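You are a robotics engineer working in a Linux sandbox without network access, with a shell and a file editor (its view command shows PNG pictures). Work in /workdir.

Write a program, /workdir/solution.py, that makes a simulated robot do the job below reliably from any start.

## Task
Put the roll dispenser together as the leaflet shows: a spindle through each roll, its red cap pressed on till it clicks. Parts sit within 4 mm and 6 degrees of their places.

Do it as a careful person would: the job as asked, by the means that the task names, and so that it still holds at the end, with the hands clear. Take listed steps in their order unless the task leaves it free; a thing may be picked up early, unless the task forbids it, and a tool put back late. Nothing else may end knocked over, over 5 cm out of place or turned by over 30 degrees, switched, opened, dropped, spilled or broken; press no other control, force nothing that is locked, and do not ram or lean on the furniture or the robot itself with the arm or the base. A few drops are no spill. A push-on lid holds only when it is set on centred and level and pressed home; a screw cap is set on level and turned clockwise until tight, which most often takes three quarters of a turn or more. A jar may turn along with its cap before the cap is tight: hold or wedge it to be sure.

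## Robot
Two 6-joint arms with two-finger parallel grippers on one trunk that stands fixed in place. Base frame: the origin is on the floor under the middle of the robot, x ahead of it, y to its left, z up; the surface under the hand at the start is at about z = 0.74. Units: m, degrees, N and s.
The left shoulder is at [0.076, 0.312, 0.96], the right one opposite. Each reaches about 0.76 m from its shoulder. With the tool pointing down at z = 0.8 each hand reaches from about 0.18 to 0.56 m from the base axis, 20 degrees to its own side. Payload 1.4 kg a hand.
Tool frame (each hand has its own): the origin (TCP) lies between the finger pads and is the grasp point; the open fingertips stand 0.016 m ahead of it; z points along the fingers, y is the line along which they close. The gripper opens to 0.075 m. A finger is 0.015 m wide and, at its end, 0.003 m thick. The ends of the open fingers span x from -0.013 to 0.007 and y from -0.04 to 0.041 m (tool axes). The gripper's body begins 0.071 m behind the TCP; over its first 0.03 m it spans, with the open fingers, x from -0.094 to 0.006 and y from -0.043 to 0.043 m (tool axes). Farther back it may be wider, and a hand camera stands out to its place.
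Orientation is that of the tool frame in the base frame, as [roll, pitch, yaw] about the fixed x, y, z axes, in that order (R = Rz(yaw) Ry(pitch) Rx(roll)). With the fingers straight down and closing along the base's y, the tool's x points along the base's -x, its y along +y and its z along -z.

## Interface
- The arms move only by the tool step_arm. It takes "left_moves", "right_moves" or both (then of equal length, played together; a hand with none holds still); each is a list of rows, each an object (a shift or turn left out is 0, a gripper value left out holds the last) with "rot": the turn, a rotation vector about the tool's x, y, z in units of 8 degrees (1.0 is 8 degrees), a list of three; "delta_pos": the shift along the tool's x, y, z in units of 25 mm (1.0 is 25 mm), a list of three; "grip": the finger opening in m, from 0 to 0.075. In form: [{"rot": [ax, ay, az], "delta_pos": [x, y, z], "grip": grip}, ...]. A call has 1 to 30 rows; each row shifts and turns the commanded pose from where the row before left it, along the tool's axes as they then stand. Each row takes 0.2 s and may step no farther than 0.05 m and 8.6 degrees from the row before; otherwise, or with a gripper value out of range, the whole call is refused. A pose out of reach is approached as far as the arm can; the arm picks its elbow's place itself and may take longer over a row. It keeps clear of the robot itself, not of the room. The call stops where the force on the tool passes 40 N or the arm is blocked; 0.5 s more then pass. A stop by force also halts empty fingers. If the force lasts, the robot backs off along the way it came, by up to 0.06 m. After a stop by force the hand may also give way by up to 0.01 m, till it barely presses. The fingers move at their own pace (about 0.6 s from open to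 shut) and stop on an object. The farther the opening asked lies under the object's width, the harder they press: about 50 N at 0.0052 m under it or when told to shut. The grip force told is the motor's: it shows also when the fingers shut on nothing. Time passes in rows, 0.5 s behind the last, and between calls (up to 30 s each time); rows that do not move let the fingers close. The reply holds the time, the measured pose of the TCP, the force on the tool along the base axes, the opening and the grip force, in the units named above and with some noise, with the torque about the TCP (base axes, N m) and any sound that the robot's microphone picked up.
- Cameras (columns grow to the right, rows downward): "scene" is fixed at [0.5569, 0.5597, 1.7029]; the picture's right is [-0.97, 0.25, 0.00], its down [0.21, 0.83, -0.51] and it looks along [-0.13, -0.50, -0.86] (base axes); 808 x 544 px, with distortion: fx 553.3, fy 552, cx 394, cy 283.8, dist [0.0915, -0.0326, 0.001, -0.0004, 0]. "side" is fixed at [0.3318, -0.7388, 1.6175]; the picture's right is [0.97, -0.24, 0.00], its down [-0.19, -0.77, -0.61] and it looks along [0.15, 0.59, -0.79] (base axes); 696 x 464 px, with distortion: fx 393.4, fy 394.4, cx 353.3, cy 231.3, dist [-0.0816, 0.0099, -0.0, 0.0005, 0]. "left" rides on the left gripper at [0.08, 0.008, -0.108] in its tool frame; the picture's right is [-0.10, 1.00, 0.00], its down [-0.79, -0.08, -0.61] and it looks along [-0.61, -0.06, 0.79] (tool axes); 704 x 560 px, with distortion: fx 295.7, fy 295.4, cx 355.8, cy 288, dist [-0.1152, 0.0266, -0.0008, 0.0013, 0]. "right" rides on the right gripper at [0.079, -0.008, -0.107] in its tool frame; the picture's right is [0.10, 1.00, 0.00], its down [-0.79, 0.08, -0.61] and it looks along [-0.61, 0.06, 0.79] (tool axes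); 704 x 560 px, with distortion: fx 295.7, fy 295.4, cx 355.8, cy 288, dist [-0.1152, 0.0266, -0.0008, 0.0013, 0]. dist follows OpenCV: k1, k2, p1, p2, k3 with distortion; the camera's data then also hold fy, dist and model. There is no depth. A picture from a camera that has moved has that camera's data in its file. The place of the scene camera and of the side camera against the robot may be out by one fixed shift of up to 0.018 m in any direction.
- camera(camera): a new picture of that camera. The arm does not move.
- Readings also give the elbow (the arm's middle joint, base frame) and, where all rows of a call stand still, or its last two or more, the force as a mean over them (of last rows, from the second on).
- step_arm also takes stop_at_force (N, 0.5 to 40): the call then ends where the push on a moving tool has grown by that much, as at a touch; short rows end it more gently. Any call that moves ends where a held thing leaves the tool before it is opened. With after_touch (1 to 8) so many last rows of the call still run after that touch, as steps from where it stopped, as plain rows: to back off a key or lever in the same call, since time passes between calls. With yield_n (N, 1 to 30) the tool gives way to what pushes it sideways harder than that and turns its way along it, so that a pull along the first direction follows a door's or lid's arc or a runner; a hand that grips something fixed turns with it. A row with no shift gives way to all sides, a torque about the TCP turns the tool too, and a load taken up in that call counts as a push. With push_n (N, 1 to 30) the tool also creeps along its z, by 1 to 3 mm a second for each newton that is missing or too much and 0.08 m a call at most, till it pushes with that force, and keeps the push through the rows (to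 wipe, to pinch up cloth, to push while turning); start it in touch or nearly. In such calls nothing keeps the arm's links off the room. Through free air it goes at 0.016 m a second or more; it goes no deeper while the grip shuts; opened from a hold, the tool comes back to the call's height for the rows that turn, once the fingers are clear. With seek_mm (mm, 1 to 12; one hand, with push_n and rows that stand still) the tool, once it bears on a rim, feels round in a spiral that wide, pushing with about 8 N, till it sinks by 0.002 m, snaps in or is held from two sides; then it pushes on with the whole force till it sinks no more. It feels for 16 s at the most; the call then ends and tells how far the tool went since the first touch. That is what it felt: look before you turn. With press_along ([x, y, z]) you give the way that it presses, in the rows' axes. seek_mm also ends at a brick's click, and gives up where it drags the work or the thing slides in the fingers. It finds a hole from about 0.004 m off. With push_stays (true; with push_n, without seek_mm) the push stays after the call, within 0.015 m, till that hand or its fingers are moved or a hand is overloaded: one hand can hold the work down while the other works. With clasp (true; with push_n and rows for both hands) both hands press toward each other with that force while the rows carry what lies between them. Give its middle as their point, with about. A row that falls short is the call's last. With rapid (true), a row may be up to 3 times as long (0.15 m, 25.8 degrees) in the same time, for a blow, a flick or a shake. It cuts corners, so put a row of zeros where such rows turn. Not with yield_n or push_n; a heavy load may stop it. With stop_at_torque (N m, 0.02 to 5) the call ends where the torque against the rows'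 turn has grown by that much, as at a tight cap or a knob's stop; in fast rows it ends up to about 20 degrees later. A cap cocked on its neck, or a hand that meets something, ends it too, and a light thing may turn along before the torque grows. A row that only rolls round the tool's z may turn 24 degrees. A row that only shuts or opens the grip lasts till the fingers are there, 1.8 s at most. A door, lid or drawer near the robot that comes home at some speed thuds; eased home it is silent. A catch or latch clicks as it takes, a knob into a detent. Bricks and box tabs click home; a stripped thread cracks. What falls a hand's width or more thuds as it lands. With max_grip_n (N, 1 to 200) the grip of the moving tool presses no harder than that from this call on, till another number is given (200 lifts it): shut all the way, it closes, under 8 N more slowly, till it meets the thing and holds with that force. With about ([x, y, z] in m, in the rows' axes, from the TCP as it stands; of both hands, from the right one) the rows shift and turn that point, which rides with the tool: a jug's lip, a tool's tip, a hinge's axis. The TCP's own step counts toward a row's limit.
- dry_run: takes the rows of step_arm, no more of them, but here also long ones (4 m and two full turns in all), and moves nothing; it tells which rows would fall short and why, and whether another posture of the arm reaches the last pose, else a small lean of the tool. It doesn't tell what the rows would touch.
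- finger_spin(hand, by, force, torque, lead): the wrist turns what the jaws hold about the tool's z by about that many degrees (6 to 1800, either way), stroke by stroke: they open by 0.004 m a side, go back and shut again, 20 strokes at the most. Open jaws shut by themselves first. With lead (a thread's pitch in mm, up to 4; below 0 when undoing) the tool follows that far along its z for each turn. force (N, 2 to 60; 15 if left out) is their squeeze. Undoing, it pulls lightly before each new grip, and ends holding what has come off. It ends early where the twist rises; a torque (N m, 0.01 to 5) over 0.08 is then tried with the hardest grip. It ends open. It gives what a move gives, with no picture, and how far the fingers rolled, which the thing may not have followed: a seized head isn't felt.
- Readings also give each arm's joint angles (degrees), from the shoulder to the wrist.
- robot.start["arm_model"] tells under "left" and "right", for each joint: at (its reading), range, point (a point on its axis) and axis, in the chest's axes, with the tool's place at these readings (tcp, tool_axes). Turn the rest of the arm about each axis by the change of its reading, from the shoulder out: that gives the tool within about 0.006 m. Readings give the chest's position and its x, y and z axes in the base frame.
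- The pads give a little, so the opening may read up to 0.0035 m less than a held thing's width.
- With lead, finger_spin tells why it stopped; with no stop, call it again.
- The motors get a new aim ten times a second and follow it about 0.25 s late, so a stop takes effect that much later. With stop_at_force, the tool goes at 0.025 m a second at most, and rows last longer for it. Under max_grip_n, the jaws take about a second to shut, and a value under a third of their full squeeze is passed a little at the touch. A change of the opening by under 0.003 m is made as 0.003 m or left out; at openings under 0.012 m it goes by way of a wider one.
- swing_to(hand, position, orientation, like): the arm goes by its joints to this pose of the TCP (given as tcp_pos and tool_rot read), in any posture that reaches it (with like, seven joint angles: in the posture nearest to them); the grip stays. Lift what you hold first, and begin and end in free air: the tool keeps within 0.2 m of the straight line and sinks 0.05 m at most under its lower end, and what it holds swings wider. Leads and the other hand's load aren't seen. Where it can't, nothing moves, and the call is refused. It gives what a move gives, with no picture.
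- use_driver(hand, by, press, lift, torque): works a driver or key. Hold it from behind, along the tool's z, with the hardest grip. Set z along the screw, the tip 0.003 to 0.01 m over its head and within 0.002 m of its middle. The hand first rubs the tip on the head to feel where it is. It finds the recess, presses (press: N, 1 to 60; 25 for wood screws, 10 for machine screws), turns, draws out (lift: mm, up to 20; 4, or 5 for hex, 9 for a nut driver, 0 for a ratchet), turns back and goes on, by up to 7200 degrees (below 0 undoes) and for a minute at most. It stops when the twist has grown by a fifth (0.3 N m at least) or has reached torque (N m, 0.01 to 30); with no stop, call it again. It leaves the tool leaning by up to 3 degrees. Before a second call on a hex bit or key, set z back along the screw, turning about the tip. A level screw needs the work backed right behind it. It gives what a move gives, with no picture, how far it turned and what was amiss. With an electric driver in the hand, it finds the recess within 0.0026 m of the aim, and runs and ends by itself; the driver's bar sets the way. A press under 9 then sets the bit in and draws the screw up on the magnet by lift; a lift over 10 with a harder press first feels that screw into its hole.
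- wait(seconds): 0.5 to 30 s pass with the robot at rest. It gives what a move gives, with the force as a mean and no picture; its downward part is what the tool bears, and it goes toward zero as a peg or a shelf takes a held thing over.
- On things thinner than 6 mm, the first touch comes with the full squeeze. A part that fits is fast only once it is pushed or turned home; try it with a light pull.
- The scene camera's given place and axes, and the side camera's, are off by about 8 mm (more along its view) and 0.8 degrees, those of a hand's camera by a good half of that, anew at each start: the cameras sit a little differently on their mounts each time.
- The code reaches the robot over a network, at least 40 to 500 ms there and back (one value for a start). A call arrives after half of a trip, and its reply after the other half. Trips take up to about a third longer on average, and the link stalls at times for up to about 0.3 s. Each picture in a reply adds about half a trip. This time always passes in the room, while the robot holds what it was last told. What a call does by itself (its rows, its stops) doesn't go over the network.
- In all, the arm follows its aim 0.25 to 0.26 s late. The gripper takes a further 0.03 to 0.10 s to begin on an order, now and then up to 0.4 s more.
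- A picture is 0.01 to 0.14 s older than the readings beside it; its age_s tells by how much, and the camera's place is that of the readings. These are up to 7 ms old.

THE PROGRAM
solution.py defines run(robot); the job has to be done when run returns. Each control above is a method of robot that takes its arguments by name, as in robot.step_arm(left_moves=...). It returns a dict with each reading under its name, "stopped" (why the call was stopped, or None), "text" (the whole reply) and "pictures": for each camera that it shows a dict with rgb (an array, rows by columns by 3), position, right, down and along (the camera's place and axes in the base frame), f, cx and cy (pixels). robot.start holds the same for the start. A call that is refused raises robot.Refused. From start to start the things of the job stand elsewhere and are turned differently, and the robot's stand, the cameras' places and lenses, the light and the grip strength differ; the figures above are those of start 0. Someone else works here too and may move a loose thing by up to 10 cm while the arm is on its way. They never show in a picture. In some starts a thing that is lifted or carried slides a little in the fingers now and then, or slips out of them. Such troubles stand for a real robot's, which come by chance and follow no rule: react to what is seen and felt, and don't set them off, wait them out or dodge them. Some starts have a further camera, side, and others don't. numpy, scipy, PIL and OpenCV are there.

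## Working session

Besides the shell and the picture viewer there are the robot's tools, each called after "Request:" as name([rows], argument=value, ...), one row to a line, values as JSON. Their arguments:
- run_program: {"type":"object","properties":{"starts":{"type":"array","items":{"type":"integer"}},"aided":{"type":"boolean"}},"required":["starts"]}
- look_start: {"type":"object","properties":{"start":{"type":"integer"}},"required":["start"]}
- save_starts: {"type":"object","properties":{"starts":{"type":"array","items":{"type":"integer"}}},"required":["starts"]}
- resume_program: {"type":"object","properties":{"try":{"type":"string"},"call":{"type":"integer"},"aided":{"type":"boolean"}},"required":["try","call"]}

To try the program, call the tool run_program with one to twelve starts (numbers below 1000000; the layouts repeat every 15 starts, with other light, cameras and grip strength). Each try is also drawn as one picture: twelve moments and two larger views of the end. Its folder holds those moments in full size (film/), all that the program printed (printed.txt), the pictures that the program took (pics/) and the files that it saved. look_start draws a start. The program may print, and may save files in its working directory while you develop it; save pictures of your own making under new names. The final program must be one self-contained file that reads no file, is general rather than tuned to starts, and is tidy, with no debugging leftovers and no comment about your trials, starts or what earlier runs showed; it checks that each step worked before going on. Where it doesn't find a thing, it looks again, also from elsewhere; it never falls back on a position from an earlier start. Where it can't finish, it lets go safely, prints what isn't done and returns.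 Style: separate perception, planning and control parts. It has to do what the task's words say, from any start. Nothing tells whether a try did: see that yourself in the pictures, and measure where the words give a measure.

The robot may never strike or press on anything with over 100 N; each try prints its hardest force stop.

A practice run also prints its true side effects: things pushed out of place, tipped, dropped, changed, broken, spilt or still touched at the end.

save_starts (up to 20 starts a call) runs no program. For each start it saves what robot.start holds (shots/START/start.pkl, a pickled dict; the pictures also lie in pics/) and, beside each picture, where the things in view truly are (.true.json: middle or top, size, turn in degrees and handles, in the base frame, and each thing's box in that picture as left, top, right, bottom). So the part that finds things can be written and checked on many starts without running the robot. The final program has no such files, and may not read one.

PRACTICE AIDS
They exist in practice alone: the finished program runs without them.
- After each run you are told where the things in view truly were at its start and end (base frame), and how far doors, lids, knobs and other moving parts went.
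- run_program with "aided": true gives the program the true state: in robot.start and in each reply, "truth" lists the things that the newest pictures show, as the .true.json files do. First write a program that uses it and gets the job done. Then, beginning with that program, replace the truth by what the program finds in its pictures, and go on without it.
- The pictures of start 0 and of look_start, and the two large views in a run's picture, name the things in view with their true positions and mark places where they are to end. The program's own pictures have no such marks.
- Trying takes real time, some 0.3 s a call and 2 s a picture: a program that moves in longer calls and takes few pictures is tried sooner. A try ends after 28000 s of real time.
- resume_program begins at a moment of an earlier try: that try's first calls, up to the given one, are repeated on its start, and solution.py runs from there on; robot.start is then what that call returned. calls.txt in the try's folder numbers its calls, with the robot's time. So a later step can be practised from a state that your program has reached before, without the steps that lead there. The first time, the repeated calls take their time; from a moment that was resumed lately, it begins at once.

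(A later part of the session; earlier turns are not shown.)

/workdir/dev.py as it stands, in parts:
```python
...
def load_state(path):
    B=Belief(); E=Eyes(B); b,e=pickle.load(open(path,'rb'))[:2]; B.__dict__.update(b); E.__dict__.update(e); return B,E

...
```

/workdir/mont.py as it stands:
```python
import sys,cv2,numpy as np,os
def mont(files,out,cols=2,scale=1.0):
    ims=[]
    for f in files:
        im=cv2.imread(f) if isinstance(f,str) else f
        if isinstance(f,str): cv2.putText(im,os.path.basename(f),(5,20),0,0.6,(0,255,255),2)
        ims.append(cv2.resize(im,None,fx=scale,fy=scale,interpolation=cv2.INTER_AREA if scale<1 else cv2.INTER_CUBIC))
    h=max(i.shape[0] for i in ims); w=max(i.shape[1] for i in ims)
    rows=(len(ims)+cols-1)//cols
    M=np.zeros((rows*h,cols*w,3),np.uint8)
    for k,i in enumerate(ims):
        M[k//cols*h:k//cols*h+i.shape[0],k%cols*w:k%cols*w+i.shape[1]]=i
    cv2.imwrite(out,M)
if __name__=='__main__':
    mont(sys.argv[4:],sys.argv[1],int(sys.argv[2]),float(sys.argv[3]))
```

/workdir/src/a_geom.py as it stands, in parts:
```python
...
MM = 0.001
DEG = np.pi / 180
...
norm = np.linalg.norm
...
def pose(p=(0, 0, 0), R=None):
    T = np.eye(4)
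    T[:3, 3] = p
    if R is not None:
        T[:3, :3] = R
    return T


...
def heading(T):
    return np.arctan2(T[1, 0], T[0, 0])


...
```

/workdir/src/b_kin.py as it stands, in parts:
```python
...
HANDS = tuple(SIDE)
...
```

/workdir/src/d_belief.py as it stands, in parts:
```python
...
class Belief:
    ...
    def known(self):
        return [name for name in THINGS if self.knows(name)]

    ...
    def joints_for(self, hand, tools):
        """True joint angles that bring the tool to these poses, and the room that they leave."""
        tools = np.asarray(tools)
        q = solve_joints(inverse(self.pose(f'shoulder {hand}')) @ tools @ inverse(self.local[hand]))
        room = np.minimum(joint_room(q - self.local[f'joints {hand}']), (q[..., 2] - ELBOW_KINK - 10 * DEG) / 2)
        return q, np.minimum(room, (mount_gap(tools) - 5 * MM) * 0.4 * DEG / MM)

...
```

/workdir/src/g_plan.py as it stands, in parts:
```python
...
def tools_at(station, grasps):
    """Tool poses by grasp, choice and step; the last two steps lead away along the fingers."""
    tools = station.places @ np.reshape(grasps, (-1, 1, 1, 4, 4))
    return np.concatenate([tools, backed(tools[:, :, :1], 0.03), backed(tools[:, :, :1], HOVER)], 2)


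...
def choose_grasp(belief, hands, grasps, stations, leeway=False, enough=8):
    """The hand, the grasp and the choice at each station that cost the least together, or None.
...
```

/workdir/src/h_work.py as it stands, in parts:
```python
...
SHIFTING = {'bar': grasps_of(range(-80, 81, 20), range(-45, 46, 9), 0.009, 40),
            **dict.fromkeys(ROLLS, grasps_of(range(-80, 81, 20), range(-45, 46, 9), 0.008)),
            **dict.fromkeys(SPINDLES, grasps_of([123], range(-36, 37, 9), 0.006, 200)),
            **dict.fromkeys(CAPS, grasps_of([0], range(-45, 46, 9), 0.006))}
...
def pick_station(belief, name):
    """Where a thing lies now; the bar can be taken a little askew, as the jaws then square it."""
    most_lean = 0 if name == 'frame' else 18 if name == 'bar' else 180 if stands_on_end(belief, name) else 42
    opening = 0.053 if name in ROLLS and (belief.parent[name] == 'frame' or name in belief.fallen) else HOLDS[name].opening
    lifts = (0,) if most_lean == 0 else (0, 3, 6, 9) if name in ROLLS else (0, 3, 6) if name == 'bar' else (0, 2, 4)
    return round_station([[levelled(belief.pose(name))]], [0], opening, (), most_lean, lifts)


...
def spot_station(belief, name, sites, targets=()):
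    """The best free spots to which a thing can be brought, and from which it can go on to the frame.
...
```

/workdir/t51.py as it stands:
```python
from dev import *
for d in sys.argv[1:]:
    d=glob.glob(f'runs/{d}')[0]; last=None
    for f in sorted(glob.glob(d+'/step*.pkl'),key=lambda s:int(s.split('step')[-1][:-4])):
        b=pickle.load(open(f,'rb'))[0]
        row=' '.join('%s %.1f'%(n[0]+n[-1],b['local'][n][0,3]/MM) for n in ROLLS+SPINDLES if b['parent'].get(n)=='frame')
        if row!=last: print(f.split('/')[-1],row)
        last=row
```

```bash
cd /workdir && cat dev.py fake.py ed.py | head -220; ls runs/018_start67 | head -20
```

```text
import pickle,json,glob,time,sys,os
for f in sorted(glob.glob('/workdir/src/[a-w]_*.py')): exec(compile(open(f).read(),f,'exec'))
from mont import mont
np.set_printoptions(precision=2,suppress=True,linewidth=190)
def truth(start):
    T={}
    for f in glob.glob(f'/workdir/shots/{start}/pics/*.true.json'):
        for t in json.load(open(f))['things']:
            if 'centre' in t: T[(t['name'],tuple(t['centre']))]=t
    return [T[k] for k in sorted(T)]
def start_of(s): return pickle.load(open(f'/workdir/shots/{s}/start.pkl','rb'))
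TW=np.array([MM]*3+[DEG]*3)
KIND={'dispenser frame':['frame'],'spindle rest':['rest'],'food bag refill':['green roll'],'cling film refill':['white roll'],'baking paper refill':['brown roll'],'guide bar':['bar'],'spindle':list(SPINDLES),'end cap':list(CAPS)}
def read_pose(r,h): return pose(r[h+'_tcp_pos'],Rotation.from_euler('xyz',r[h+'_tool_rot'],degrees=True).as_matrix())
def compare(B,TR):
    out=[]
    for n in THINGS:
        if not B.knows(n): out.append(n+':-'); continue
        T=B.pose(n); c=[t for t in TR if n in KIND.get(t['name'],[])]
        if not c: out.append('%s:(%.3f %.3f %.0f)'%(n,T[0,3],T[1,3],heading(T)/DEG)); continue
        t=min(c,key=lambda t:norm(t['centre'][:2]-T[:2,3])); yaw=t['yaw']-(90 if n in SPINDLES+CAPS else 0)
        out.append('%s:%d/%d'%(n.replace('spindle ','s').replace(' roll','').replace('ap ',''),norm(t['centre'][:2]-T[:2,3])/MM,wrap(heading(T)/DEG-yaw,180 if n in ROLLS+('bar','rest') else 360)))
    return ' '.join(out)
def drawn(B,E,name,p,z=1,things=None,gain=1):
    v=View(p,E.table_tone.get(name)); cam='camera '+name; E.cover_robot(v,cam); im=np.clip(p['rgb'][:,:,::-1]*float(gain),0,255).astype(np.uint8); e=cv2.morphologyEx(v.open,cv2.MORPH_GRADIENT,np.ones((2,2),np.uint8))>0; im[e]=(0,200,200)
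    im=cv2.resize(im,None,fx=z,fy=z,interpolation=cv2.INTER_CUBIC)
    for n in things or B.known():
        F=E.fitter(n,v,cam); T=B.relative(n,cam)[0]; ed=F.visible(T); u=v.project(apply(T,ed.point))
        for a,b in zip(u[v.shows(u)],ed.outward.any(1)[v.shows(u)]): cv2.circle(im,tuple(((a+.5)*z*16-8).astype(int).tolist()),10,(255,0,255) if b else (0,0,255),-1,shift=4)
    return im
def fresh(st,verbose=False):
    B=Belief(); E=Eyes(B)
    if verbose: chatty(E,verbose)
    for h in HANDS: B.set_reading(h,read_pose(st,h)); B.opening[h]=st[h+'_width']
    return B,E
def load_log(path):
    f=open(path if path.endswith('.pkl') else glob.glob(f'/workdir/runs/{path}*')[0]+'/log.pkl','rb'); L=[]
    while 1:
        try: L.append(pickle.load(f))
        except EOFError: return L
def load_state(path):
    B=Belief(); E=Eyes(B); b,e=pickle.load(open(path,'rb'))[:2]; B.__dict__.update(b); E.__dict__.update(e); return B,E

def chatty(E,who=True):
    fitter=E.fitter
    def wrapped(t,view,cam,shape=None):
        F=fitter(t,view,cam,shape); fit=F.fit
        def f(*a):
            s=fit(*a)
            if who is True or t in who: print('   ',t,cam[7:],'sd%.1f'%(np.sqrt(np.trace(a[1][:3,:3]))/MM),None if s is None else '%d m%.2f c%.2f e%.0f sh%.2f'%s[3:8], '' if s is None else 'surp %.1f'%E.belief.surprise(t,cam,s), '' if s is None else (E.belief.pose(cam)@s.pose)[:3,3]/MM, '' if s is None else round(heading(E.belief.pose(cam)@s.pose)/DEG))
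            return s
        F.fit=f; return F
    E.fitter=wrapped
"""Offline kinematic stand-in for the robot: exercises planner + job logic."""
import sys,os
os.environ['OMP_NUM_THREADS']=os.environ['OPENBLAS_NUM_THREADS']='1'
_argv=sys.argv; __name__='x'
exec(open('/workdir/top.py').read())
import traceback
LEAFLET={0:(.722,-.065,-85),1:(.689,.23,-94),2:(.698,.038,-89),3:(.741,.095,-90),4:(.627,-.284,-88),5:(.732,-.383,-75),6:(.726,.118,-85),7:(.725,-.064,-79),8:(.743,.14,-78),9:(.713,.05,-92),10:(.672,.276,-89),11:(.738,-.239,-83),12:(.769,-.051,-95),13:(.724,.122,-94),14:(.714,-.322,-89)}
def tops():
    if not os.path.exists('/workdir/tops.pkl'):
        out={}
        for s in range(15):
            st=start_of(s); B,E=fresh(st); E.see('scene',st['pictures']['scene']); out[s]=B.table_top
        pickle.dump(out,open('/workdir/tops.pkl','wb'))
    return pickle.load(open('/workdir/tops.pkl','rb'))
def near(sh,p):
    p=p[((p>sh.low-.007)&(p<sh.high+.007)).all(1)]
    return sh.distance(p).min() if len(p) else 1
class Fake:
    class Refused(Exception): pass
    def __init__(s,start,verbose=0,jitter=0):
        st=start_of(start); s.layout=start%15; s.verbose=verbose; s.rng=np.random.default_rng(start+100*jitter)
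        s.P=true_poses(truth(start)); x,y,a=LEAFLET[s.layout]; s.P['leaflet']=flat_pose(x,y,TABLE,a*DEG)
        if jitter:
            D=flat_pose(*s.rng.normal(size=2)*0.008,0,s.rng.normal()*1*DEG); s.P={n:D@T for n,T in s.P.items()}
        for n in s.P:
            if n not in SPINDLES: s.P[n]=flat_pose(*s.P[n][:2,3],0,heading(s.P[n]))@stance(n)
        if s.P['rest'][:3,0]@s.P['spindle 1'][:3,0]<0: s.P['rest']=s.P['rest']@HALF_TURN
        for n,T in zip(SPINDLES,REST_SLOTS): s.P[n]=s.P['rest']@T
        s.P0=dict(s.P)
        s.tool={h:read_pose(st,h) for h in HANDS}; s.aim=dict(s.tool); s.w=dict.fromkeys(HANDS,OPEN); s.held={h:None for h in HANDS}
        s.t=0; s.pics=0; s.calls=0; s.cpu=time.process_time(); s.compute=0; s.worst=0; s.heard=None; s.clicked=set(); s.on_rest=set(SPINDLES); s.frames=[]
        s.mount={h:inverse(s.tool[h])@pose(st['pictures'][h]['position'],Rotation.from_matrix(np.c_[st['pictures'][h]['right'],st['pictures'][h]['down'],st['pictures'][h]['along']]).as_matrix()) for h in HANDS}
        s.start=s.reply(); s.start['pictures']=dict.fromkeys(('scene','left','right')); s.touch={}; s.pushed={}
    def reply(s):
        r={'time':s.t,'stopped':None,'text':'','heard':s.heard}; s.heard=None
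        for h in HANDS:
            r[h+'_tcp_pos']=s.tool[h][:3,3]; r[h+'_tool_rot']=Rotation.from_matrix(s.tool[h][:3,:3]).as_euler('xyz',degrees=True); r[h+'_width']=s.w[h]
        s.cpu=time.process_time(); return r
    def enter(s):
        d=time.process_time()-s.cpu; s.compute+=d; s.worst=max(s.worst,d); s.t+=d+0.3; s.calls+=1
        if s.verbose>1 and d>1.5: print('      [compute %.1f]'%d,[f.name for f in traceback.extract_stack()[3:-2]][-5:])
    def wait(s,seconds): s.enter(); s.t+=seconds; return s.reply()
    def camera(s,camera): s.enter(); s.pics+=1; s.t+=0.7; r=s.reply(); r['pictures']={camera:None}; return r
    def step_arm(s,left_moves=None,right_moves=None,max_grip_n=None,rapid=False):
        s.enter(); M={h:m for h,m in (('left',left_moves),('right',right_moves)) if m}
        n=len(next(iter(M.values()))); assert 1<=n<=30 and all(len(m)==n for m in M.values()); s.t+=0.2*n+0.5
        for k in range(n):
            for h,m in M.items():
                r=m[k]; dp=np.array(r['delta_pos'])*.025; dr=np.array(r['rot'])*8*DEG
                if norm(dp)>0.05*(1+2*rapid) or norm(dr)>8.6*DEG*(1+2*rapid): raise s.Refused('row too long %s %s'%(dp,dr/DEG))
                s.aim[h]=s.aim[h]@pose(dp,turn(dr))
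                q=solve_joints(shifted(s.aim[h],-shoulder(h))); q0=q
                for _ in range(25*bool(norm(s.job.arms.push[h].force))): q=q+0.4*(q0-lead_for(s.job.arms.push[h],q)-q)
                before=s.tool[h]; s.tool[h]=shifted(chain(q)[0],shoulder(h))
                if 'grip' in r: s.grip(h,r['grip'])
                if s.held[h]:
                    name,local=s.held[h]; T=s.tool[h]@local; s.P[name]=T
                    if name in SPINDLES and norm(before[:3,3]-s.tool[h][:3,3])>2*MM: s.on_rest.discard(name)
                if s.w[h]<2*MM:
                    for name in ('bar',*ROLLS):
                        tip=apply(s.tool[h],EZ*.014); d=SH[name].distance(apply(inverse(s.P[name]),tip[None]))[0]
                        if d<0.012 and abs((s.tool[h]-before)[2,3])<1*MM: s.P[name]=shifted(s.P[name],(s.tool[h]-before)[:3,3]*(1,1,0))
                if k==n-1 or s.job.arms.push[h] is s.pushed.get(h): s.check(h)
        s.pushed=dict(s.job.arms.push)
        if s.held['left'] and s.held['left'][0] in CAPS and norm(s.job.arms.push['left'].force)>(10,30)[len(s.clicked)==1] and s.held['left'][0] not in s.clicked:
            s.clicked.add(s.held['left'][0]); s.heard='snap'
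        return s.reply()
    def check(s,h):
        pts,way,_=hand_skin(); W=apply(s.tool[h],pts+s.w[h]*way); load=s.held[h] and s.held[h][0]
        where=[f.name for f in traceback.extract_stack() if f.name.startswith(('fit_','seat_','place_','shift','hook','begin','inspect','recover'))]
        def note(a,b,d):
            if d<0: key=(where[-1] if where else '',a,b); s.touch[key]=min(s.touch.get(key,0),round(float(d)/MM,1))
        note(h,'table',W[:,2].min()-TABLE)
        for n,T in s.P.items():
            if n!=load and norm(T[:3,3]-s.tool[h][:3,3])<0.45: note(h,n,near(SH[n],apply(inverse(T),W)))
        o=OTHER[h]; note(h,o,near(gripper_shape(round(s.w[o]/MM)),apply(inverse(s.tool[o]),W))-0.005)
        if load:
            L=apply(s.P[load],thing_skin(SH[load]))
            for n,T in s.P.items():
                if n!=load and not(load in SPINDLES+CAPS and where[-1] in('fit_spindle','fit_cap') and (n in ROLLS and load in SPINDLES or load in CAPS and n in SPINDLES or load in SPINDLES and n in CAPS)) and norm(T[:3,3]-s.P[load][:3,3])<0.45: note(load,n,near(SH[n],apply(inverse(T),L))+(-5.9*MM if load=='frame' else 3.5*MM))
    def grip(s,h,g):
        if g>=s.w[h]:
            if s.held[h]:
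                name=s.held[h][0]; T=s.P[name]; s.held[h]=None; F=inverse(s.P['frame'])@T
                if name!='frame' and max(abs(F[:2,3]))<0.15 and (max(abs(F[:2,3]))<0.105 or name in CAPS):
                    if name in ROLLS or name=='bar': F[2,3]=AXIS_HEIGHT if name in ROLLS else BAR_SEAT[2,3]
                    if name in CAPS: F[0,3]=CAP_HOME
                    s.P[name]=s.P['frame']@levelled(F)
                else: s.P[name]=flat_pose(*T[:2,3],0,heading(T))@stance(name)
                s.frames.append(topview(s.P,'%d %s %s'%(s.layout,h,name),300))
                if s.verbose: print('   %5.0f %s let go %s at'%(s.t,h,name),(s.P[name][:3,3]/MM).round(),round(heading(s.P[name])/DEG),'lean %.0f'%(np.arccos(min(1,-s.tool[h][2,2]))/DEG))
            s.w[h]=g; return
        s.w[h]=g
        if g==0:
            s.t+=1
            for name,T in s.P.items():
                if name in HOLDS and SH[name].distance(apply(inverse(T),apply(s.tool[h],[(0,0,.006),(0,0,.012),(-.006,0,.006)]))).min()<0.001 and (name!='frame' or not any(norm(s.P[r][:3,3]-T[:3,3])<.1 for r in ROLLS)):
                    s.w[h]=HOLDS[name].width; s.held[h]=(name,inverse(s.tool[h])@T)
                    if s.verbose: print('   %5.0f %s took %s'%(s.t,h,name),'lean %.0f'%(np.arccos(min(1,-s.tool[h][2,2]))/DEG))
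                    break
class FakeEyes:
    def __init__(s,B,R): s.B,s.R=B,R
    def see(s,name,picture,tool=None,wanted=()):
        B,R=s.B,s.R; seen=set(); R.t+=1.2
        if name in HANDS: B.put('camera '+name,name,R.mount[name],spread(1,.1))
        else: B.table_top=TOPS[R.layout]
        for n in THINGS:
            T=R.P[n]
            if name in HANDS:
                p=apply(inverse(R.tool[name]@R.mount[name])@T,SH[n].patches[0][0])
                if ((p[:,2]>0.03)&(abs(p[:,0])<1.3*p[:,2])&(abs(p[:,1])<p[:,2])).mean()<0.3: continue
            par=B.parent.get(n,'rest' if n in R.on_rest and B.knows('rest') else None)
            if not B.knows(par): continue
            B.put(n,par,inverse(B.pose(par))@T,spread(.5,.1)); seen.add(n)
            if n in CAPS: B.mouth_votes[n]+=0.35
        return seen
TOPS=tops()
def trial(start,verbose=0,jitter=0):
    R=Fake(start,verbose,jitter); J=Job(R); R.job=J; J.eyes=FakeEyes(J.belief,R)
    try: J.run()
    except Exception: traceback.print_exc(limit=-4)
    print('== %d: t %.0f calls %d pics %d compute %.0f (worst %.1f) real~%.0f min'%(start,R.t,R.calls,R.pics,R.compute,R.worst,(2.3*R.t+3*R.pics+120)/60),'frame',(R.P['frame'][:2,3]/MM).round(),round(heading(R.P['frame'])/DEG),'takes',len(R.frames),R.touch or '',flush=True)
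    return R,J
if len(_argv)>1 and _argv[0].endswith('fake.py'):
    v=int(_argv[1]); ims=[]
    for a in _argv[2:]:
        R,J=trial(int(a.split('.')[0]),v,int((a+'.0').split('.')[1])); ims+=R.frames if len(_argv)==3 else R.frames[-1:]
    if ims: mont(ims,'/workdir/v/a.png',4,1.0)
def sub(f,a,b,n=1):
    f='/workdir/src/'+f if '/' not in f else f
    s=open(f).read(); assert s.count(a)>=1,(f,a); open(f,'w').write(s.replace(a,b) if n==0 else s.replace(a,b,n))
def between(f,a,b,new):
    f='/workdir/src/'+f if '/' not in f else f
    s=open(f).read(); i=s.index(a); j=s.index(b,i) if b else len(s); open(f,'w').write(s[:i]+new+s[j:])
calls.txt
film
film.png
log.pkl
pics
pre10.pkl
pre100.pkl
pre108.pkl
pre113.pkl
pre13.pkl
pre133.pkl
pre136.pkl
pre143.pkl
pre145.pkl
pre15.pkl
pre152.pkl
pre155.pkl
pre16.pkl
pre176.pkl
pre179.pkl
```

```bash
cd /workdir && sed -n 318,372p runs/018_start67/trace.txt | cut -c1-150; cat > t52.py <<'EOF'
exec(open('dev.py').read())
for k in (292,347,409):
    B,E=load_state(f'runs/018_start67/step{k}.pkl')
    n='cap 1'; T=B.pose(n); print(k,T[:3,3]/MM,heading(T)/DEG, B.mouth_votes, B.local['joints left']/DEG)
    st=pick_station(B,n)
    tools=tools_at(st,SHIFTING[n].poses)
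    room=B.joints_for('left',tools)[1]
    r=room.min(-1); g,c=np.unravel_index(np.argmax(r),r.shape); print(' best room',r.max()/DEG,g,c,room[g,c]/DEG, B.joints_for('left',tools[g,c,0])[0]/DEG)
    print(' pick only',choose_grasp(B,HANDS,SHIFTING[n],[st]) is not None, choose_grasp(B,HANDS,SHIFTING[n],[st],True) is not None)
    sp=spot_station(B,n,[B.pose('frame')])
    print(' with spots',choose_grasp(B,HANDS,SHIFTING[n],[st,sp]) is not None)
    for m in B.known(): 
        if norm(B.pose(m)[:2,3]-T[:2,3])<0.3: print('   ',m,B.pose(m)[:3,3]/MM)
EOF
python3 t52.py
```

```text
==== fit_cap() after call 292 t482
  293 t488 hook>go>travel L n6 at[637 378 825] F[-5 -1  1] w74.6 lead[ 0 -1  3 -2  1  0] push0   
294 LOOK left by hook 0.4s c1:10,-4,-1/-1
  295 t491 go>settle>line L n1 at[632 374 820] F[4 0 0] w74.6 lead[ 0  0  0 -1  0  0] push0   
  296 t492 go>settle>line L n1 at[633 374 823] F[ 1  0 -1] w74.6 lead[0 0 0 0 0 0] push0   
  297 t493 shift>hook>grip L n1 at[633 375 823] F[4 1 0] w0.0 lead[ 0  0 -1  0  0  0] push0   
  298 t495 shift>hook>line L n7 at[655 381 766] F[-6 -1  0] w0.0 lead[ 0  1 -2  1 -1 -1] push0   
  299 t496 hook>settle>line L n1 at[656 381 763] F[-4  0  1] w0.0 lead[ 0  1 -2  1 -1 -1] push0   
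  300 t500 shift>hook>line L n15 at[583 361 759] F[ 4  2 -1] w0.0 lead[ 0  0 -1  0  0  0] push0   
  301 t500 shift>hook>line L n1 at[591 363 766] F[-4  0  1] w0.0 lead[ 0  1 -1  0  0  0] push0   
  302 t502 hook>back_off>line L n5 at[569 356 825] F[ 3  0 -1] w0.0 lead[0 0 0 0 0 0] push0   
303 LOOK scene by <genexpr> 1.8s frame:6,-4,0/-1 rest:3,-6,0/0 white:6,-4,0/0 brown:6,-4,0/0 bar:0,-6,0/0 s1:5,-3,1/-1 s2:6,-3,1/179 c1:9,-5,0/-178
  304 t507 look_at>go>travel L n6 at[644 382 900] F[-4  1  0] w74.5 lead[ 0  1 -1  0  0 -1] push0   
305 LOOK left by look_at 0.4s c1:10,-4,0/-1
  306 t511 hook>go>travel L n6 at[632 375 826] F[-6 -1  0] w74.5 lead[ 0  1 -1  0  0  0] push0   
307 LOOK left by hook 0.4s c1:10,-4,0/-1
  308 t513 go>settle>line L n1 at[633 374 823] F[-4  0  1] w74.5 lead[ 0  1 -1  0 -1  0] push0   
  309 t514 shift>hook>grip L n1 at[633 375 822] F[-2 -2  0] w0.0 lead[ 0  1 -1  1  0  0] push0   
  310 t516 shift>hook>line L n7 at[653 380 763] F[ 0 -1  0] w0.0 lead[ 0  1 -2  0 -1  0] push0   
  311 t517 hook>settle>line L n1 at[655 381 762] F[-3 -1  1] w0.0 lead[ 0  1 -1  0 -1 -1] push0   
  312 t521 shift>hook>line L n15 at[585 362 761] F[ 2  2 -1] w0.0 lead[ 0  0  0 -1 -1  0] push0   
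  313 t522 shift>hook>line L n1 at[591 363 765] F[-2 -1  1] w0.0 lead[ 0  1 -1  0 -1  0] push0   
  314 t523 hook>back_off>line L n5 at[567 356 825] F[ 4  2 -1] w0.0 lead[ 0  0 -1  1  0  0] push0   
315 LOOK scene by <genexpr> 1.8s frame:6,-4,0/-1 rest:3,-6,0/0 white:6,-4,0/0 brown:6,-4,0/0 bar:0,-6,0/0 s1:5,-3,1/-1 s2:6,-3,1/179 c1:9,-5,0/-177
  316 t528 look_at>go>travel L n6 at[645 381 898] F[-4  0 -1] w75.0 lead[ 0  1 -1  0  0 -1] push0   
317 LOOK left by look_at 0.4s c1:10,-5,0/-1
  318 t532 hook>go>travel L n6 at[632 375 826] F[-4  0  0] w75.0 lead[ 0  1 -1  0 -1  0] push0   
319 LOOK left by hook 0.4s c1:10,-5,0/-1
  320 t534 go>settle>line L n1 at[634 374 823] F[-3 -1  0] w75.0 lead[ 0  1 -1  1 -1  0] push0   
  321 t535 shift>hook>grip L n1 at[633 373 821] F[-1  0  0] w0.0 lead[ 0  1 -2  1 -1  0] push0   
  322 t537 shift>hook>line L n7 at[653 380 763] F[-5 -1  1] w0.0 lead[ 0  1 -2  0  0 -1] push0   
  323 t538 hook>settle>line L n1 at[656 381 763] F[0 1 1] w0.0 lead[ 0  1 -1  0  0 -1] push0   
  324 t542 shift>hook>line L n16 at[584 360 760] F[ 2  0 -1] w0.0 lead[ 0  0 -1  0  0  0] push0   
  325 t543 shift>hook>line L n1 at[592 362 767] F[-3 -1  1] w0.0 lead[ 0  1 -1  0  0  0] push0   
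  326 t544 hook>back_off>line L n5 at[569 355 828] F[ 2  1 -1] w0.0 lead[0 0 0 0 0 0] push0   
327 LOOK scene by <genexpr> 1.9s frame:6,-4,0/-1 rest:3,-6,0/0 white:6,-4,0/0 brown:6,-3,0/0 bar:1,-6,0/0 s1:5,-3,1/-1 s2:6,-3,1/179 c1:9,-5,0/-177
  328 t549 look_at>go>travel L n6 at[646 380 897] F[-4  0  0] w75.0 lead[ 0  0  0 -1  0 -1] push0   
329 LOOK left by look_at 0.4s c1:10,-5,0/-1
  330 t553 hook>go>travel L n6 at[632 374 825] F[-5 -1  0] w75.0 lead[ 0  1 -2  1  0  0] push0   
331 LOOK left by hook 0.3s c1:10,-5,0/-1
  332 t556 go>settle>line L n1 at[633 373 824] F[2 1 0] w75.0 lead[ 0  0  0 -1  0  0] push0   
  333 t556 go>settle>line L n1 at[632 373 820] F[ 4  0 -1] w75.0 lead[0 0 0 0 0 0] push0   
  334 t557 go>settle>line L n1 at[635 376 826] F[1 0 0] w75.0 lead[ 0 -1  1 -1  0 -1] push0   
  335 t558 shift>hook>grip L n1 at[634 375 825] F[ 0  0 -1] w0.0 lead[ 0  0  1 -1  0  0] push0   
  336 t560 shift>hook>line L n7 at[655 380 764] F[-5 -1  1] w0.0 lead[ 0  0  1 -1  0 -1] push0   
  337 t561 hook>settle>line L n1 at[656 380 763] F[2 1 0] w0.0 lead[ 0  0  1 -2  0 -1] push0   
  338 t565 shift>hook>line L n16 at[579 359 760] F[ 3  1 -1] w0.0 lead[ 0  0  0 -1  0  0] push0   
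  339 t566 shift>hook>line L n1 at[592 363 767] F[-3 -2  0] w0.0 lead[0 0 0 0 0 0] push0   
  340 t568 hook>back_off>line L n5 at[571 355 826] F[ 3  0 -1] w0.0 lead[0 0 0 0 0 0] push0   
341 LOOK scene by <genexpr> 1.8s frame:6,-4,0/-1 rest:3,-6,0/0 white:6,-4,0/0 brown:6,-3,0/0 bar:1,-6,0/0 s1:5,-3,1/-1 s2:6,-3,1/179 c1:9,-5,0/-177
TROUBLE Trouble('the caps cannot be brought to the frame') ['attempt', 'method', 'fit_cap', 'choose_part']
  342 t570 attempt>empty_hand>exert L n1 at[571 355 826] F[ 2  1 -1] w0.0 lead[0 0 0 0 0 0] push0   
  343 t571 attempt>empty_hand>exert R n1 at[535 -35 838] F[0 0 0] w41.7 lead[ 0 -1  2 -1  0  0] push0   
  344 t575 attempt>park>travel L n16 at[272 418 971] F[3 0 1] w0.0 lead[ 1 -1  1 -1  0 -1] push0   
  345 t579 attempt>park>travel R n14 at[ 273 -416  973] F[1 0 0] w41.7 lead[-1  0  1 -1  0  1] push0   
292 [620.62 444.32 753.34] -74.67126824239485 {'cap 1': np.float64(3.613869084941072), 'cap 2': np.float64(6.64493408805718), 'cap 3': np.float64(5.556251086998465), 'leaflet': 0.0, 'frame': 0.0, 'rest': 0.0, 'green roll': 0.0, 'white roll': 0.0, 'brown roll': 0.0, 'bar': 0.0} [-0.75  0.61 -0.45 -1.96  0.92  2.31]
 best room 32.80006363972284 11 44 [32.8  33.64 33.82] [19.59 54.89 92.91 -9.28 -2.8  86.82]
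 pick only False True
 with spots False
    cap 1 [620.62 444.32 753.34]
    cap 2 [455.26 242.29 775.93]
347 [620.36 443.63 753.56] -71.56297415270998 {'cap 1': np.float64(0.20638291502605705), 'cap 2': np.float64(6.64493408805718), 'cap 3': np.float64(5.556251086998465), 'leaflet': 0.0, 'frame': 0.0, 'rest': 0.0, 'green roll': 0.0, 'white roll': 0.0, 'brown roll': 0.0, 'bar': 0.0} [-0.78  0.59 -0.46 -1.91  0.83  2.32]
 best room 31.940017011259254 9 44 [31.94 33.56 34.31] [ 22.02  56.63  91.18  -8.8  -11.42  87.34]
 pick only True True
 with spots True
    cap 1 [620.36 443.63 753.56]
    cap 2 [455.84 242.19 776.05]
409 [620.36 444.32 753.63] -76.97819811329148 {'cap 1': np.float64(0.46015709879360445), 'cap 2': np.float64(6.64493408805718), 'cap 3': np.float64(5.556251086998465), 'leaflet': 0.0, 'frame': 0.0, 'rest': 0.0, 'green roll': 0.0, 'white roll': 0.0, 'brown roll': 0.0, 'bar': 0.0} [-0.79  0.63 -0.46 -1.89  0.71  2.49]
 best room 32.54385723235533 13 44 [33.28 32.96 32.54] [16.87 53.81 94.3  -9.94  6.36 87.21]
 pick only False True
 with spots False
    cap 1 [620.36 444.32 753.63]
    cap 2 [456.   242.13 775.98]
```

```bash
cd /workdir && grep -n "====\|TROUBLE\|END" runs/018_start61/trace.txt | cut -c1-160; python3 t51.py runs/018_start61 | tail -16
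```

```text
17:==== place_frame() after call 16 t44
18:==== place_frame() after call 16 t44
36:==== seat_roll(0,) after call 33 t82
43:TROUBLE Trouble('the green roll is no longer in the left hand') ['attempt', 'method', 'seat_roll', 'fetch', 'lift', 'line', 'play', 'play', 'check_loads']
49:==== look_for_fallen('green roll',) after call 45 t106
54:==== seat_roll(0,) after call 49 t117
73:==== seat_roll(1,) after call 67 t158
91:==== adjust('green roll', 0, 0.0) after call 84 t192
101:==== seat_roll(2,) after call 93 t207
119:==== fit_spindle() after call 110 t241
150:==== adjust('brown roll', 2, 0.0) after call 140 t305
161:==== fit_spindle() after call 150 t328
190:==== fit_spindle() after call 178 t389
217:TROUBLE Trouble('the spindle 1 cannot be brought there as it is held') ['attempt', 'method', 'fit_spindle', 'route_on_frame', 'route']
231:==== fit_spindle() after call 217 t462
266:==== adjust('green roll', 0, 0.0) after call 252 t536
279:==== fit_cap() after call 264 t562
314:==== fit_cap() after call 293 t620
367:==== adjust('white roll', 1, 0.0) after call 340 t708
384:==== fit_cap() after call 356 t743
437:==== adjust('green roll', 0, 0.0) after call 403 t833
453:==== adjust('white roll', 1, 0.0) after call 418 t874
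469:==== adjust('white roll', 1, 0.0) after call 433 t903
481:==== fit_bar() after call 444 t928
527:==== inspect() after call 489 t1009
535:END 496 leaflet:(686,230,741/-94) frame:0,-1,0/0 rest:(343,-32,741/-58) green:0,-1,-1/0 white:0,-1,0/0 brown:-1,0,0/0 bar:-1,0,0/0 s1:0,-1,0/-180 s2:0,-1,0/Traceback (most recent call last):
  File "/workdir/t51.py", line 3, in <module>
    d=glob.glob(f'runs/{d}')[0]; last=None
      ~~~~~~~~~~~~~~~~~~~~~~^^^
IndexError: list index out of range
```

```bash
cd /workdir && python3 t51.py 018_start61 | tail -14; sed -n 314,384p runs/018_start61/trace.txt | cut -c1-175; sed -n 425,480p runs/018_start61/trace.txt | cut -c1-175
```

```text
step140.pkl gl 1.4 wl 1.1 bl -5.2 s3 4.0
step150.pkl gl 1.1 wl 0.8 bl -1.2 s3 3.5
step178.pkl gl 2.0 wl 2.1 bl -0.9 s2 4.5 s3 4.1
step217.pkl gl 1.7 wl 1.0 bl -0.8 s2 4.3 s3 4.4
step252.pkl gl -2.6 wl 1.7 bl -0.4 s1 5.8 s2 5.2 s3 5.1
step264.pkl gl -1.1 wl 2.4 bl 0.3 s1 5.8 s2 5.2 s3 5.2
step293.pkl gl -1.2 wl 2.4 bl 0.2 s1 4.0 s2 3.9 s3 4.3
step340.pkl gl -1.2 wl 3.0 bl 0.2 s1 3.9 s2 3.7 s3 4.4
step356.pkl gl -1.3 wl 1.4 bl 0.3 s1 3.8 s2 4.2 s3 4.4
step403.pkl gl -14.6 wl 1.3 bl 0.3 s1 4.8 s2 5.3 s3 4.7
step418.pkl gl -6.2 wl -15.0 bl -11.3 s1 4.8 s2 5.3 s3 4.7
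step433.pkl gl -7.2 wl -7.4 bl -12.1 s1 4.8 s2 5.3 s3 4.7
step444.pkl gl 5.7 wl 1.4 bl 1.3 s1 4.8 s2 5.3 s3 4.7
step489.pkl gl 4.8 wl 0.9 bl 0.9 s1 4.8 s2 5.3 s3 4.7
==== fit_cap() after call 293 t620
  294 t625 approach>go>travel L n7 at[499 660 814] F[-3 -2  1] w44.8 lead[ 0 -1  2 -2  0 -1] push0   
295 LOOK left by approach 0.5s c1:2,1,0/0 c2:0,1,0/0
  296 t628 take>close_in>line L n3 at[500 684 784] F[-2 -2  1] w44.8 lead[ 0  0  1 -1  0  0] push0   
  297 t629 close_in>settle>line L n1 at[499 680 778] F[ 3  2 -1] w44.8 lead[ 0 -1  1 -1  0  0] push0   
  298 t630 close_in>settle>line L n1 at[500 681 783] F[ 0  0 -1] w44.8 lead[0 0 0 0 0 0] push0   
  299 t632 take>close_in>line L n3 at[504 699 765] F[-5 -4  1] w44.8 lead[ 0  0  0  0 -1  0] push0   
  300 t633 close_in>settle>line L n1 at[501 699 759] F[-2 -2  1] w44.8 lead[ 0  0  0  1 -1  0] push0   
  301 t635 take>close_in>grip L n1 at[501 699 759] F[-4 -3  0] w26.8 lead[ 0  0  1  0 -1  0] push0   
  302 t637 shift>lift>line L n5 at[500 698 813] F[ 1  0 -1] w26.8 lead[ 0  0  0  0 -1  0] push0   
  303 t642 lay_down>go>travel L n17 at[396 599 813] F[-1 -3  1] w26.8 lead[ 0  1 -1  0 -1  0] push0 on frame [-260.9 -163.4   67.3] [-11.8 -56.1  -0. ]  
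304 LOOK left by lay_down 2.2s frame:0,-1,1/0 rest:-1,-1,0/0 green:1,-2,0/0 white:0,-3,0/0 brown:0,-1,0/0 bar:-1,-3,0/0 c1:0,1,0/0 c2:0,1,-1/0 c3:1,-1,-1/0
  305 t646 shift>lay_down>line L n3 at[396 605 769] F[0 0 2] w26.8 lead[0 0 0 0 0 0] push0 on frame [-265.6 -165.3   24.4] [-11.8 -56.1  -0.4]  
  306 t648 shift>lay_down>line L n2 at[397 602 756] F[0 2 6] w26.8 lead[0 0 0 0 0 0] push0 on frame [-263.8 -163.7   11.8] [-12.2 -56.   -0.4]  
  307 t650 lay_down>let_go>grip L n1 at[398 603 757] F[1 0 1] w43.6 lead[0 0 0 0 0 0] push0   
  308 t652 let_go>back_off>line L n5 at[364 623 808] F[ 0  0 -1] w43.6 lead[0 0 0 0 0 0] push0   
309 LOOK left by lay_down 2.0s frame:0,-1,1/0 rest:-1,-1,1/0 green:1,-2,0/0 white:1,-2,0/0 brown:0,-1,0/0 bar:-1,-3,0/0 c1:1,0,0/-1 c2:0,1,-1/0
  310 t657 approach>go>travel L n7 at[413 594 825] F[-3 -1  0] w43.6 lead[0 0 0 0 0 0] push0   
311 LOOK left by approach 2.1s frame:0,-1,0/0 rest:-1,-1,1/0 white:0,-2,0/0 brown:0,-1,0/0 bar:-1,-3,0/0 c1:1,0,0/-1 c2:1,1,-1/0
  312 t662 take>close_in>line L n3 at[405 596 788] F[-2 -2  0] w43.6 lead[0 0 0 0 0 0] push0   
  313 t663 take>close_in>line L n3 at[402 600 761] F[1 1 0] w43.6 lead[0 0 0 0 0 0] push0   
  314 t664 close_in>settle>line L n1 at[402 599 760] F[0 0 1] w43.6 lead[0 0 0 0 0 0] push0   
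  315 t666 take>close_in>grip L n1 at[402 599 759] F[-3 -2  2] w26.8 lead[0 0 0 0 0 0] push0   
  316 t668 fetch>lift>line L n5 at[402 598 815] F[ 0  0 -1] w26.8 lead[0 0 0 1 0 0] push0 on frame [-262.3 -164.    69. ] [-12.5 -55.9  -0. ]  
  317 t669 approach>go>travel R n2 at[431 123 828] F[4 3 0] w44.8 lead[ 0  0 -1  0  0  0] push0   
318 LOOK right by approach 1.7s frame:0,-1,0/0 green:1,-1,0/0 white:0,-2,0/0 s1:0,-1,0/180 s2:1,-1,0/180 s3:1,-2,1/0
  319 t673 hold_knob>close_in>line R n3 at[442 147 805] F[-3 -4  1] w44.8 lead[ 0  1 -1  0  0  0] push0   
  320 t675 hold_knob>close_in>line R n3 at[448 165 781] F[-3 -4  2] w44.8 lead[ 0  1 -2  2  0  0] push0   
  321 t677 hold_knob>close_in>grip R n1 at[449 165 781] F[-2 -4  1] w26.8 lead[ 0  1 -1  1  0  0] push0   
  322 t681 press_cap>go>travel L n15 at[534 441 812] F[0 0 1] w26.8 lead[ 0  0 -1  1 -1  0] push0 on frame [-151.9   13.9   66.8] [57.3 -0.5 -0.2]  
  323 t683 fit_cap>press_cap>line L n4 at[535 444 781] F[0 0 1] w26.8 lead[0 0 0 0 0 0] push0 on frame [-154.9   13.8   35. ] [57.3 -0.  -0.3]  
324 LOOK left by press_cap 1.8s frame:0,-1,0/0 green:0,-2,0/0 white:0,-2,0/0 brown:0,-1,0/0 s1:0,-1,0/180 s2:0,0,0/180 c1:1,0,-2/0 c2:1,1,-1/0 c3:1,-1,-1/0
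  325 t687 fit_cap>press_cap>line L n2 at[536 436 778] F[ 5  2 -1] w26.8 lead[ 0 -1  0  0  0  0] push0 on frame [-146.4   17.2   31.6] [57.3 -0.   0.3]  
  326 t688 settle_load>settle>line L n1 at[536 437 782] F[ 3  2 -1] w26.8 lead[ 0 -1  0  0  0  0] push0 on frame [-147.4   17.1   35.5] [57.3 -0.  -0.1]  
  327 t689 settle_load>settle>line L n1 at[535 437 782] F[ 4  2 -1] w26.8 lead[ 0 -1  0  0  0  0] push0 on frame [-146.6   15.9   36. ] [57.3 -0.  -0. ]  
  328 t692 press_cap>push_on>line L n7 at[532 424 781] F[2 2 0] w26.8 lead[ 0  0  0  1 -1  0] push0 on frame [-134.2   17.2   35.2] [57.3  0.1 -0.9]  
  329 t693 press_cap>push_on>exert L n2 at[528 416 784] F[-3  1  0] w26.8 lead[0 0 0 0 1 0] push4 on frame [-125.4   16.1   37.9] [57.3 -0.   1.1]  
  329 t693 press_cap>push_on>exert R n2 at[448 167 783] F[-4 -8  0] w26.4 lead[ 0  1 -1  1  0  0] push4   
  330 t694 press_cap>push_on>exert L n2 at[528 415 783] F[ 7  9 -1] w26.8 lead[ 0  0 -1  0  1  0] push8 on frame [-123.8   16.1   37. ] [57.3 -0.   1.3]  
  330 t694 press_cap>push_on>exert R n2 at[448 168 784] F[-2 -7  2] w26.4 lead[ 0  0  0  0  0 -1] push8   
  331 t696 press_cap>push_on>exert L n2 at[527 413 782] F[ 7 13 -1] w26.8 lead[ 0  0 -1  0  1  0] push12 on frame [-122.1   16.2   36.1] [57.3 -0.1  1.5]  
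  331 t696 press_cap>push_on>exert R n2 at[448 170 785] F[-10 -18   1] w26.4 lead[ 0  0  0  0  0 -1] push12   
  332 t697 press_cap>push_on>exert L n2 at[527 411 784] F[ 6 16  0] w26.8 lead[1 0 0 0 1 0] push16 on frame [-119.4   16.7   37.4] [57.3 -0.1  1.9]  
  332 t697 press_cap>push_on>exert R n2 at[448 171 787] F[-12 -22  -2] w26.4 lead[ 0  0  0  0  0 -1] push16   
  334 t701 press_cap>push_on>exert L n2 at[530 413 780] F[3 5 3] w26.8 lead[0 0 0 0 0 0] push0 on frame [-122.6   19.    33.5] [57.3 -0.5  0.1]  
  334 t701 press_cap>push_on>exert R n2 at[445 166 789] F[-3 -5  2] w26.4 lead[0 0 0 0 0 0] push0   
  335 t702 press_cap>push_on>exert L n1 at[530 413 780] F[3 4 3] w26.8 lead[0 0 0 0 0 0] push0 on frame [-122.6   19.    33.5] [57.3 -0.5  0.1]  
  335 t702 press_cap>push_on>exert R n1 at[445 166 789] F[-3 -5  2] w26.4 lead[0 0 0 0 0 0] push0   
  336 t703 press_cap>let_go>grip L n1 at[528 408 780] F[-3  0  0] w42.0 lead[ 0  0  0 -1  1  0] push0   
  337 t705 let_go>back_off>line L n5 at[515 418 842] F[-1  0 -2] w42.0 lead[ 0 -2  2 -3  2  0] push0   
  338 t707 fit_cap>let_go>grip R n1 at[448 172 791] F[ 1 -1  1] w41.6 lead[ 0  0  0  2 -1  0] push0   
  339 t708 let_go>back_off>line R n4 at[436 139 838] F[3 2 0] w41.6 lead[ 0  0 -2  4 -1  0] push0   
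340 LOOK left by confirm 1.9s frame:0,-1,0/0 green:1,-2,0/0 white:1,-2,0/0 brown:0,-1,0/0 s1:0,0,0/-179 c1:0,-1,0/0 c3:0,-1,-1/0
==== adjust('white roll', 1, 0.0) after call 340 t708
  341 t716 go>park>travel R n18 at[ 281 -419  940] F[ 2 -1  0] w41.6 lead[ 1 -3 -4  7 -3 -2] push0   
  342 t722 approach>go>travel L n24 at[484 284 857] F[ 3 -1  0] w52.8 lead[ 0  1  1 -3  4  0] push0   
343 LOOK left by approach 1.8s frame:0,-1,0/0 rest:(343,-33,740/-58) green:0,-2,0/0 white:0,-2,0/0 brown:0,-1,0/0
  344 t726 go>settle>line L n1 at[489 293 850] F[1 1 1] w52.8 lead[0 0 0 0 0 0] push0   
  345 t727 go>settle>line L n1 at[490 292 849] F[-4  1  0] w52.8 lead[0 0 0 1 0 0] push0   
346 LOOK left by approach 1.8s frame:0,-1,0/0 rest:(343,-33,740/-58) green:0,-2,0/0 white:0,-2,0/0 brown:0,-1,0/0 s2:1,-1,1/180
  347 t731 take>close_in>line L n3 at[487 293 816] F[1 0 1] w52.8 lead[ 0  1  0  0 -1  0] push0   
  348 t732 close_in>settle>line L n1 at[490 291 813] F[1 0 0] w52.8 lead[0 0 0 0 0 0] push0   
  349 t734 take>close_in>line L n3 at[491 293 785] F[0 0 1] w52.8 lead[0 0 0 0 0 1] push0   
  350 t735 close_in>settle>line L n1 at[489 291 783] F[0 0 1] w52.8 lead[0 0 0 0 0 1] push0   
  351 t737 take>close_in>grip L n1 at[488 291 782] F[-2  1  2] w43.6 lead[0 0 0 0 0 1] push0   
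  352 t738 method>adjust>line L n1 at[488 293 782] F[-1 -1  0] w43.6 lead[0 0 0 0 0 0] push0 on frame [-88.8  14.2  35.9] [91.2 15.6 35.5]  
  353 t739 adjust>settle>line L n1 at[489 294 782] F[-2  0  0] w43.6 lead[0 0 0 0 0 0] push0 on frame [-90.4  15.1  35.6] [89.6 15.8 35.6]  
  354 t741 leave>let_go>grip L n1 at[490 293 783] F[0 0 0] w53.6 lead[0 0 0 0 0 0] push0   
  355 t743 let_go>back_off>line L n5 at[493 293 848] F[ 0  0 -1] w53.6 lead[ 0 -1  1  0  0  0] push0   
356 LOOK left by confirm 2.0s frame:0,-1,0/0 rest:(343,-33,740/-58) green:0,-2,0/0 white:0,-1,0/-1 brown:0,-1,0/0
==== fit_cap() after call 356 t743
  394 t820 press_cap>push_on>exert R n2 at[502 152 784] F[ -8 -15  -1] w26.8 lead[ 0  1 -1  1  0  0] push12   
  395 t822 press_cap>push_on>exert L n2 at[584 389 777] F[ 8 16  0] w26.8 lead[ 1  0  0 -1  1  0] push16 on frame [-119.    76.6   34. ] [57.3 -1.1  1.2]  
  395 t822 press_cap>push_on>exert R n2 at[501 152 785] F[-11 -21   0] w26.8 lead[-1  1 -1  1  0  0] push16   
  397 t825 press_cap>push_on>exert L n2 at[597 404 778] F[1 3 0] w26.8 lead[0 0 0 0 0 0] push0 on frame [-137.    83.6   34.3] [57.2  0.6 -3.8]  
  397 t825 press_cap>push_on>exert R n2 at[507 159 795] F[0 0 2] w26.4 lead[0 0 0 0 0 0] push0   
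  398 t826 press_cap>push_on>exert L n1 at[597 404 778] F[1 3 0] w26.8 lead[0 0 0 0 0 0] push0 on frame [-136.9   83.6   34.3] [57.2  0.6 -3.8]  
  398 t826 press_cap>push_on>exert R n1 at[507 159 795] F[-1  0  2] w26.4 lead[0 0 0 0 0 0] push0   
  399 t828 press_cap>let_go>grip L n1 at[597 400 778] F[6 5 1] w41.6 lead[ 0  0 -1  1  1  0] push0   
  400 t830 let_go>back_off>line L n5 at[566 391 838] F[ 4  2 -1] w41.6 lead[ 0 -1  2 -4  4  1] push0   
  401 t831 fit_cap>let_go>grip R n1 at[504 157 790] F[1 1 0] w41.6 lead[ 0  0 -1  0 -1  0] push0   
  402 t833 let_go>back_off>line R n5 at[480 114 829] F[-3 -1 -1] w41.6 lead[ 0 -1  0 -1 -1  0] push0   
403 LOOK left by confirm 3.4s green:-2,-3,0/1 c2:-2,-2,0/-180 c3:-2,-1,-1/1
==== adjust('green roll', 0, 0.0) after call 403 t833
  404 t842 go>park>travel R n18 at[ 279 -423  973] F[ 2 -1  1] w41.6 lead[-1 -3  3 -2  1  0] push0   
  405 t848 approach>go>travel L n24 at[540 277 863] F[ 5 -1  0] w52.8 lead[ 0  2  0 -4  6  2] push0   
406 LOOK left by approach 6.4s frame:-6,-14,0/1 rest:(343,-33,740/-58) green:-2,-3,0/1 brown:-4,-3,0/1
  407 t856 approach>go>travel L n1 at[553 289 850] F[-5  1 -1] w52.8 lead[0 0 0 0 0 1] push0   
408 LOOK left by approach 2.9s green:-2,-3,0/1 white:-3,-3,0/1 brown:-4,-4,0/1
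  409 t861 take>close_in>line L n3 at[552 290 813] F[2 1 0] w52.8 lead[ 0  0 -1  0  0  1] push0   
  410 t863 take>close_in>line L n3 at[553 289 785] F[0 0 1] w52.8 lead[ 0  0 -1  0  0  1] push0   
  411 t865 take>close_in>grip L n1 at[553 290 784] F[-2 -1  1] w43.6 lead[ 0  0 -1  0  0  1] push0   
  412 t867 method>adjust>line L n4 at[550 279 784] F[4 2 2] w43.6 lead[ 0  0  0  0 -1  1] push0 on frame [-93.9  77.2  37.3] [86.1 75.7 34.1]  
  413 t868 adjust>settle>line L n1 at[549 278 785] F[-2  3 -1] w43.6 lead[ 0  0 -1  1 -2  1] push0 on frame [-93.   76.8  38.6] [87.  75.3 34.8]  
  414 t869 adjust>settle>line L n1 at[549 278 786] F[-2  5  0] w43.6 lead[ 0  0 -1  1 -3  1] push0 on frame [-92.8  76.9  39. ] [87.2 75.7 35.5]  
  415 t870 adjust>settle>line L n1 at[549 278 786] F[0 4 0] w43.6 lead[ 0  0  0  1 -4  1] push0 on frame [-92.9  76.5  38.5] [87.  75.7 35.9]  
  416 t872 leave>let_go>grip L n1 at[544 267 782] F[1 1 0] w52.8 lead[ 0  0 -1  1 -1  0] push0   
  417 t874 let_go>back_off>line L n5 at[543 270 845] F[ 3  0 -1] w52.8 lead[ 0  1 -2  1  0  0] push0   
418 LOOK left by confirm 2.9s frame:-6,-14,1/1 green:-3,-2,-1/1 white:-3,-2,0/1 brown:-4,-3,0/1
==== adjust('white roll', 1, 0.0) after call 418 t874
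  419 t883 approach>go>travel L n23 at[493 307 851] F[-3  0 -1] w52.8 lead[ 0  0 -1  1  0  1] push0   
420 LOOK left by approach 2.4s frame:-6,-13,0/1 green:-2,0,-1/1 white:-2,0,0/1 brown:-4,-1,0/1
  421 t888 take>close_in>line L n3 at[499 311 816] F[-1 -1  0] w52.8 lead[0 0 0 0 0 1] push0   
  422 t889 close_in>settle>line L n1 at[496 310 812] F[0 0 0] w52.8 lead[ 0  0 -1  0  0  0] push0   
  423 t890 take>close_in>line L n3 at[498 311 785] F[-3  0  0] w52.8 lead[ 0  0  0 -1  0  0] push0   
  424 t892 close_in>settle>line L n1 at[497 309 782] F[3 1 0] w52.8 lead[0 0 0 0 0 0] push0   
  425 t893 close_in>settle>line L n1 at[497 309 784] F[ 0  0 -1] w52.8 lead[0 0 0 0 0 0] push0   
  426 t895 take>close_in>grip L n1 at[497 310 785] F[-2  1  0] w43.6 lead[0 0 0 0 0 0] push0   
  427 t897 method>adjust>line L n4 at[494 300 785] F[4 4 1] w43.6 lead[ 0  0  0  1 -1  0] push0 on frame [-95.3  17.6  37.2] [84.6 15.7 33.4]  
  428 t898 adjust>settle>line L n1 at[493 299 785] F[-2  5 -1] w43.6 lead[ 0  0 -1  1 -2  1] push0 on frame [-94.5  17.1  37.6] [85.5 15.1 33.2]  
  429 t899 adjust>settle>line L n1 at[493 299 785] F[-2  4 -2] w43.6 lead[ 0  0  0  1 -4  1] push0 on frame [-94.3  17.5  37.4] [85.6 15.6 33.6]  
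  430 t900 adjust>settle>line L n1 at[494 298 785] F[-2  5 -1] w43.6 lead[ 0  0  0  1 -5  1] push0 on frame [-93.9  18.2  37.2] [86.1 16.6 33.8]  
  431 t901 leave>let_go>grip L n1 at[490 284 789] F[2 0 0] w52.8 lead[ 0  0  0  0 -1  1] push0   
  432 t903 let_go>back_off>line L n5 at[491 288 852] F[-2 -1 -1] w52.8 lead[0 0 0 0 0 0] push0   
433 LOOK left by confirm 2.9s frame:-2,-2,1/1 green:2,11,-1/1 white:2,10,-1/1 brown:0,10,0/1
==== adjust('white roll', 1, 0.0) after call 433 t903
  434 t913 approach>go>travel L n23 at[497 314 850] F[ 4  0 -1] w52.8 lead[0 0 0 0 0 0] push0   
435 LOOK left by approach 2.3s frame:-2,-2,1/1 green:-2,-1,0/1 white:-2,-2,-1/1 brown:-4,-2,0/1
  436 t918 take>close_in>line L n3 at[493 301 816] F[0 0 1] w52.8 lead[ 0  0  0 -1  0  1] push0   
  437 t919 close_in>settle>line L n1 at[494 301 812] F[-3  0  0] w52.8 lead[0 0 0 0 0 0] push0   
  438 t920 take>close_in>line L n3 at[493 300 783] F[0 0 1] w52.8 lead[0 0 0 0 0 0] push0   
  439 t922 take>close_in>grip L n1 at[492 301 783] F[-2  0  1] w43.6 lead[0 0 0 0 0 0] push0   
  440 t924 method>adjust>line L n2 at[493 305 783] F[-2  0  0] w43.6 lead[0 0 0 0 0 0] push0 on frame [-89.   13.6  34.9] [91.  14.5 35. ]  
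  441 t925 adjust>settle>line L n1 at[493 307 783] F[0 0 0] w43.6 lead[0 0 0 0 0 0] push0 on frame [-90.7  13.9  34.5] [89.3 14.5 35.3]  
  442 t926 leave>let_go>grip L n1 at[494 308 783] F[1 0 0] w52.8 lead[ 0  0 -1  0  0  0] push0   
  443 t928 let_go>back_off>line L n5 at[494 309 845] F[ 1 -1 -1] w52.8 lead[ 0  0 -1  1  0  0] push0   
444 LOOK left by confirm 1.4s frame:-2,-1,1/1 green:-2,-1,0/1 white:-3,-2,-1/1 brown:-4,-2,0/1
```

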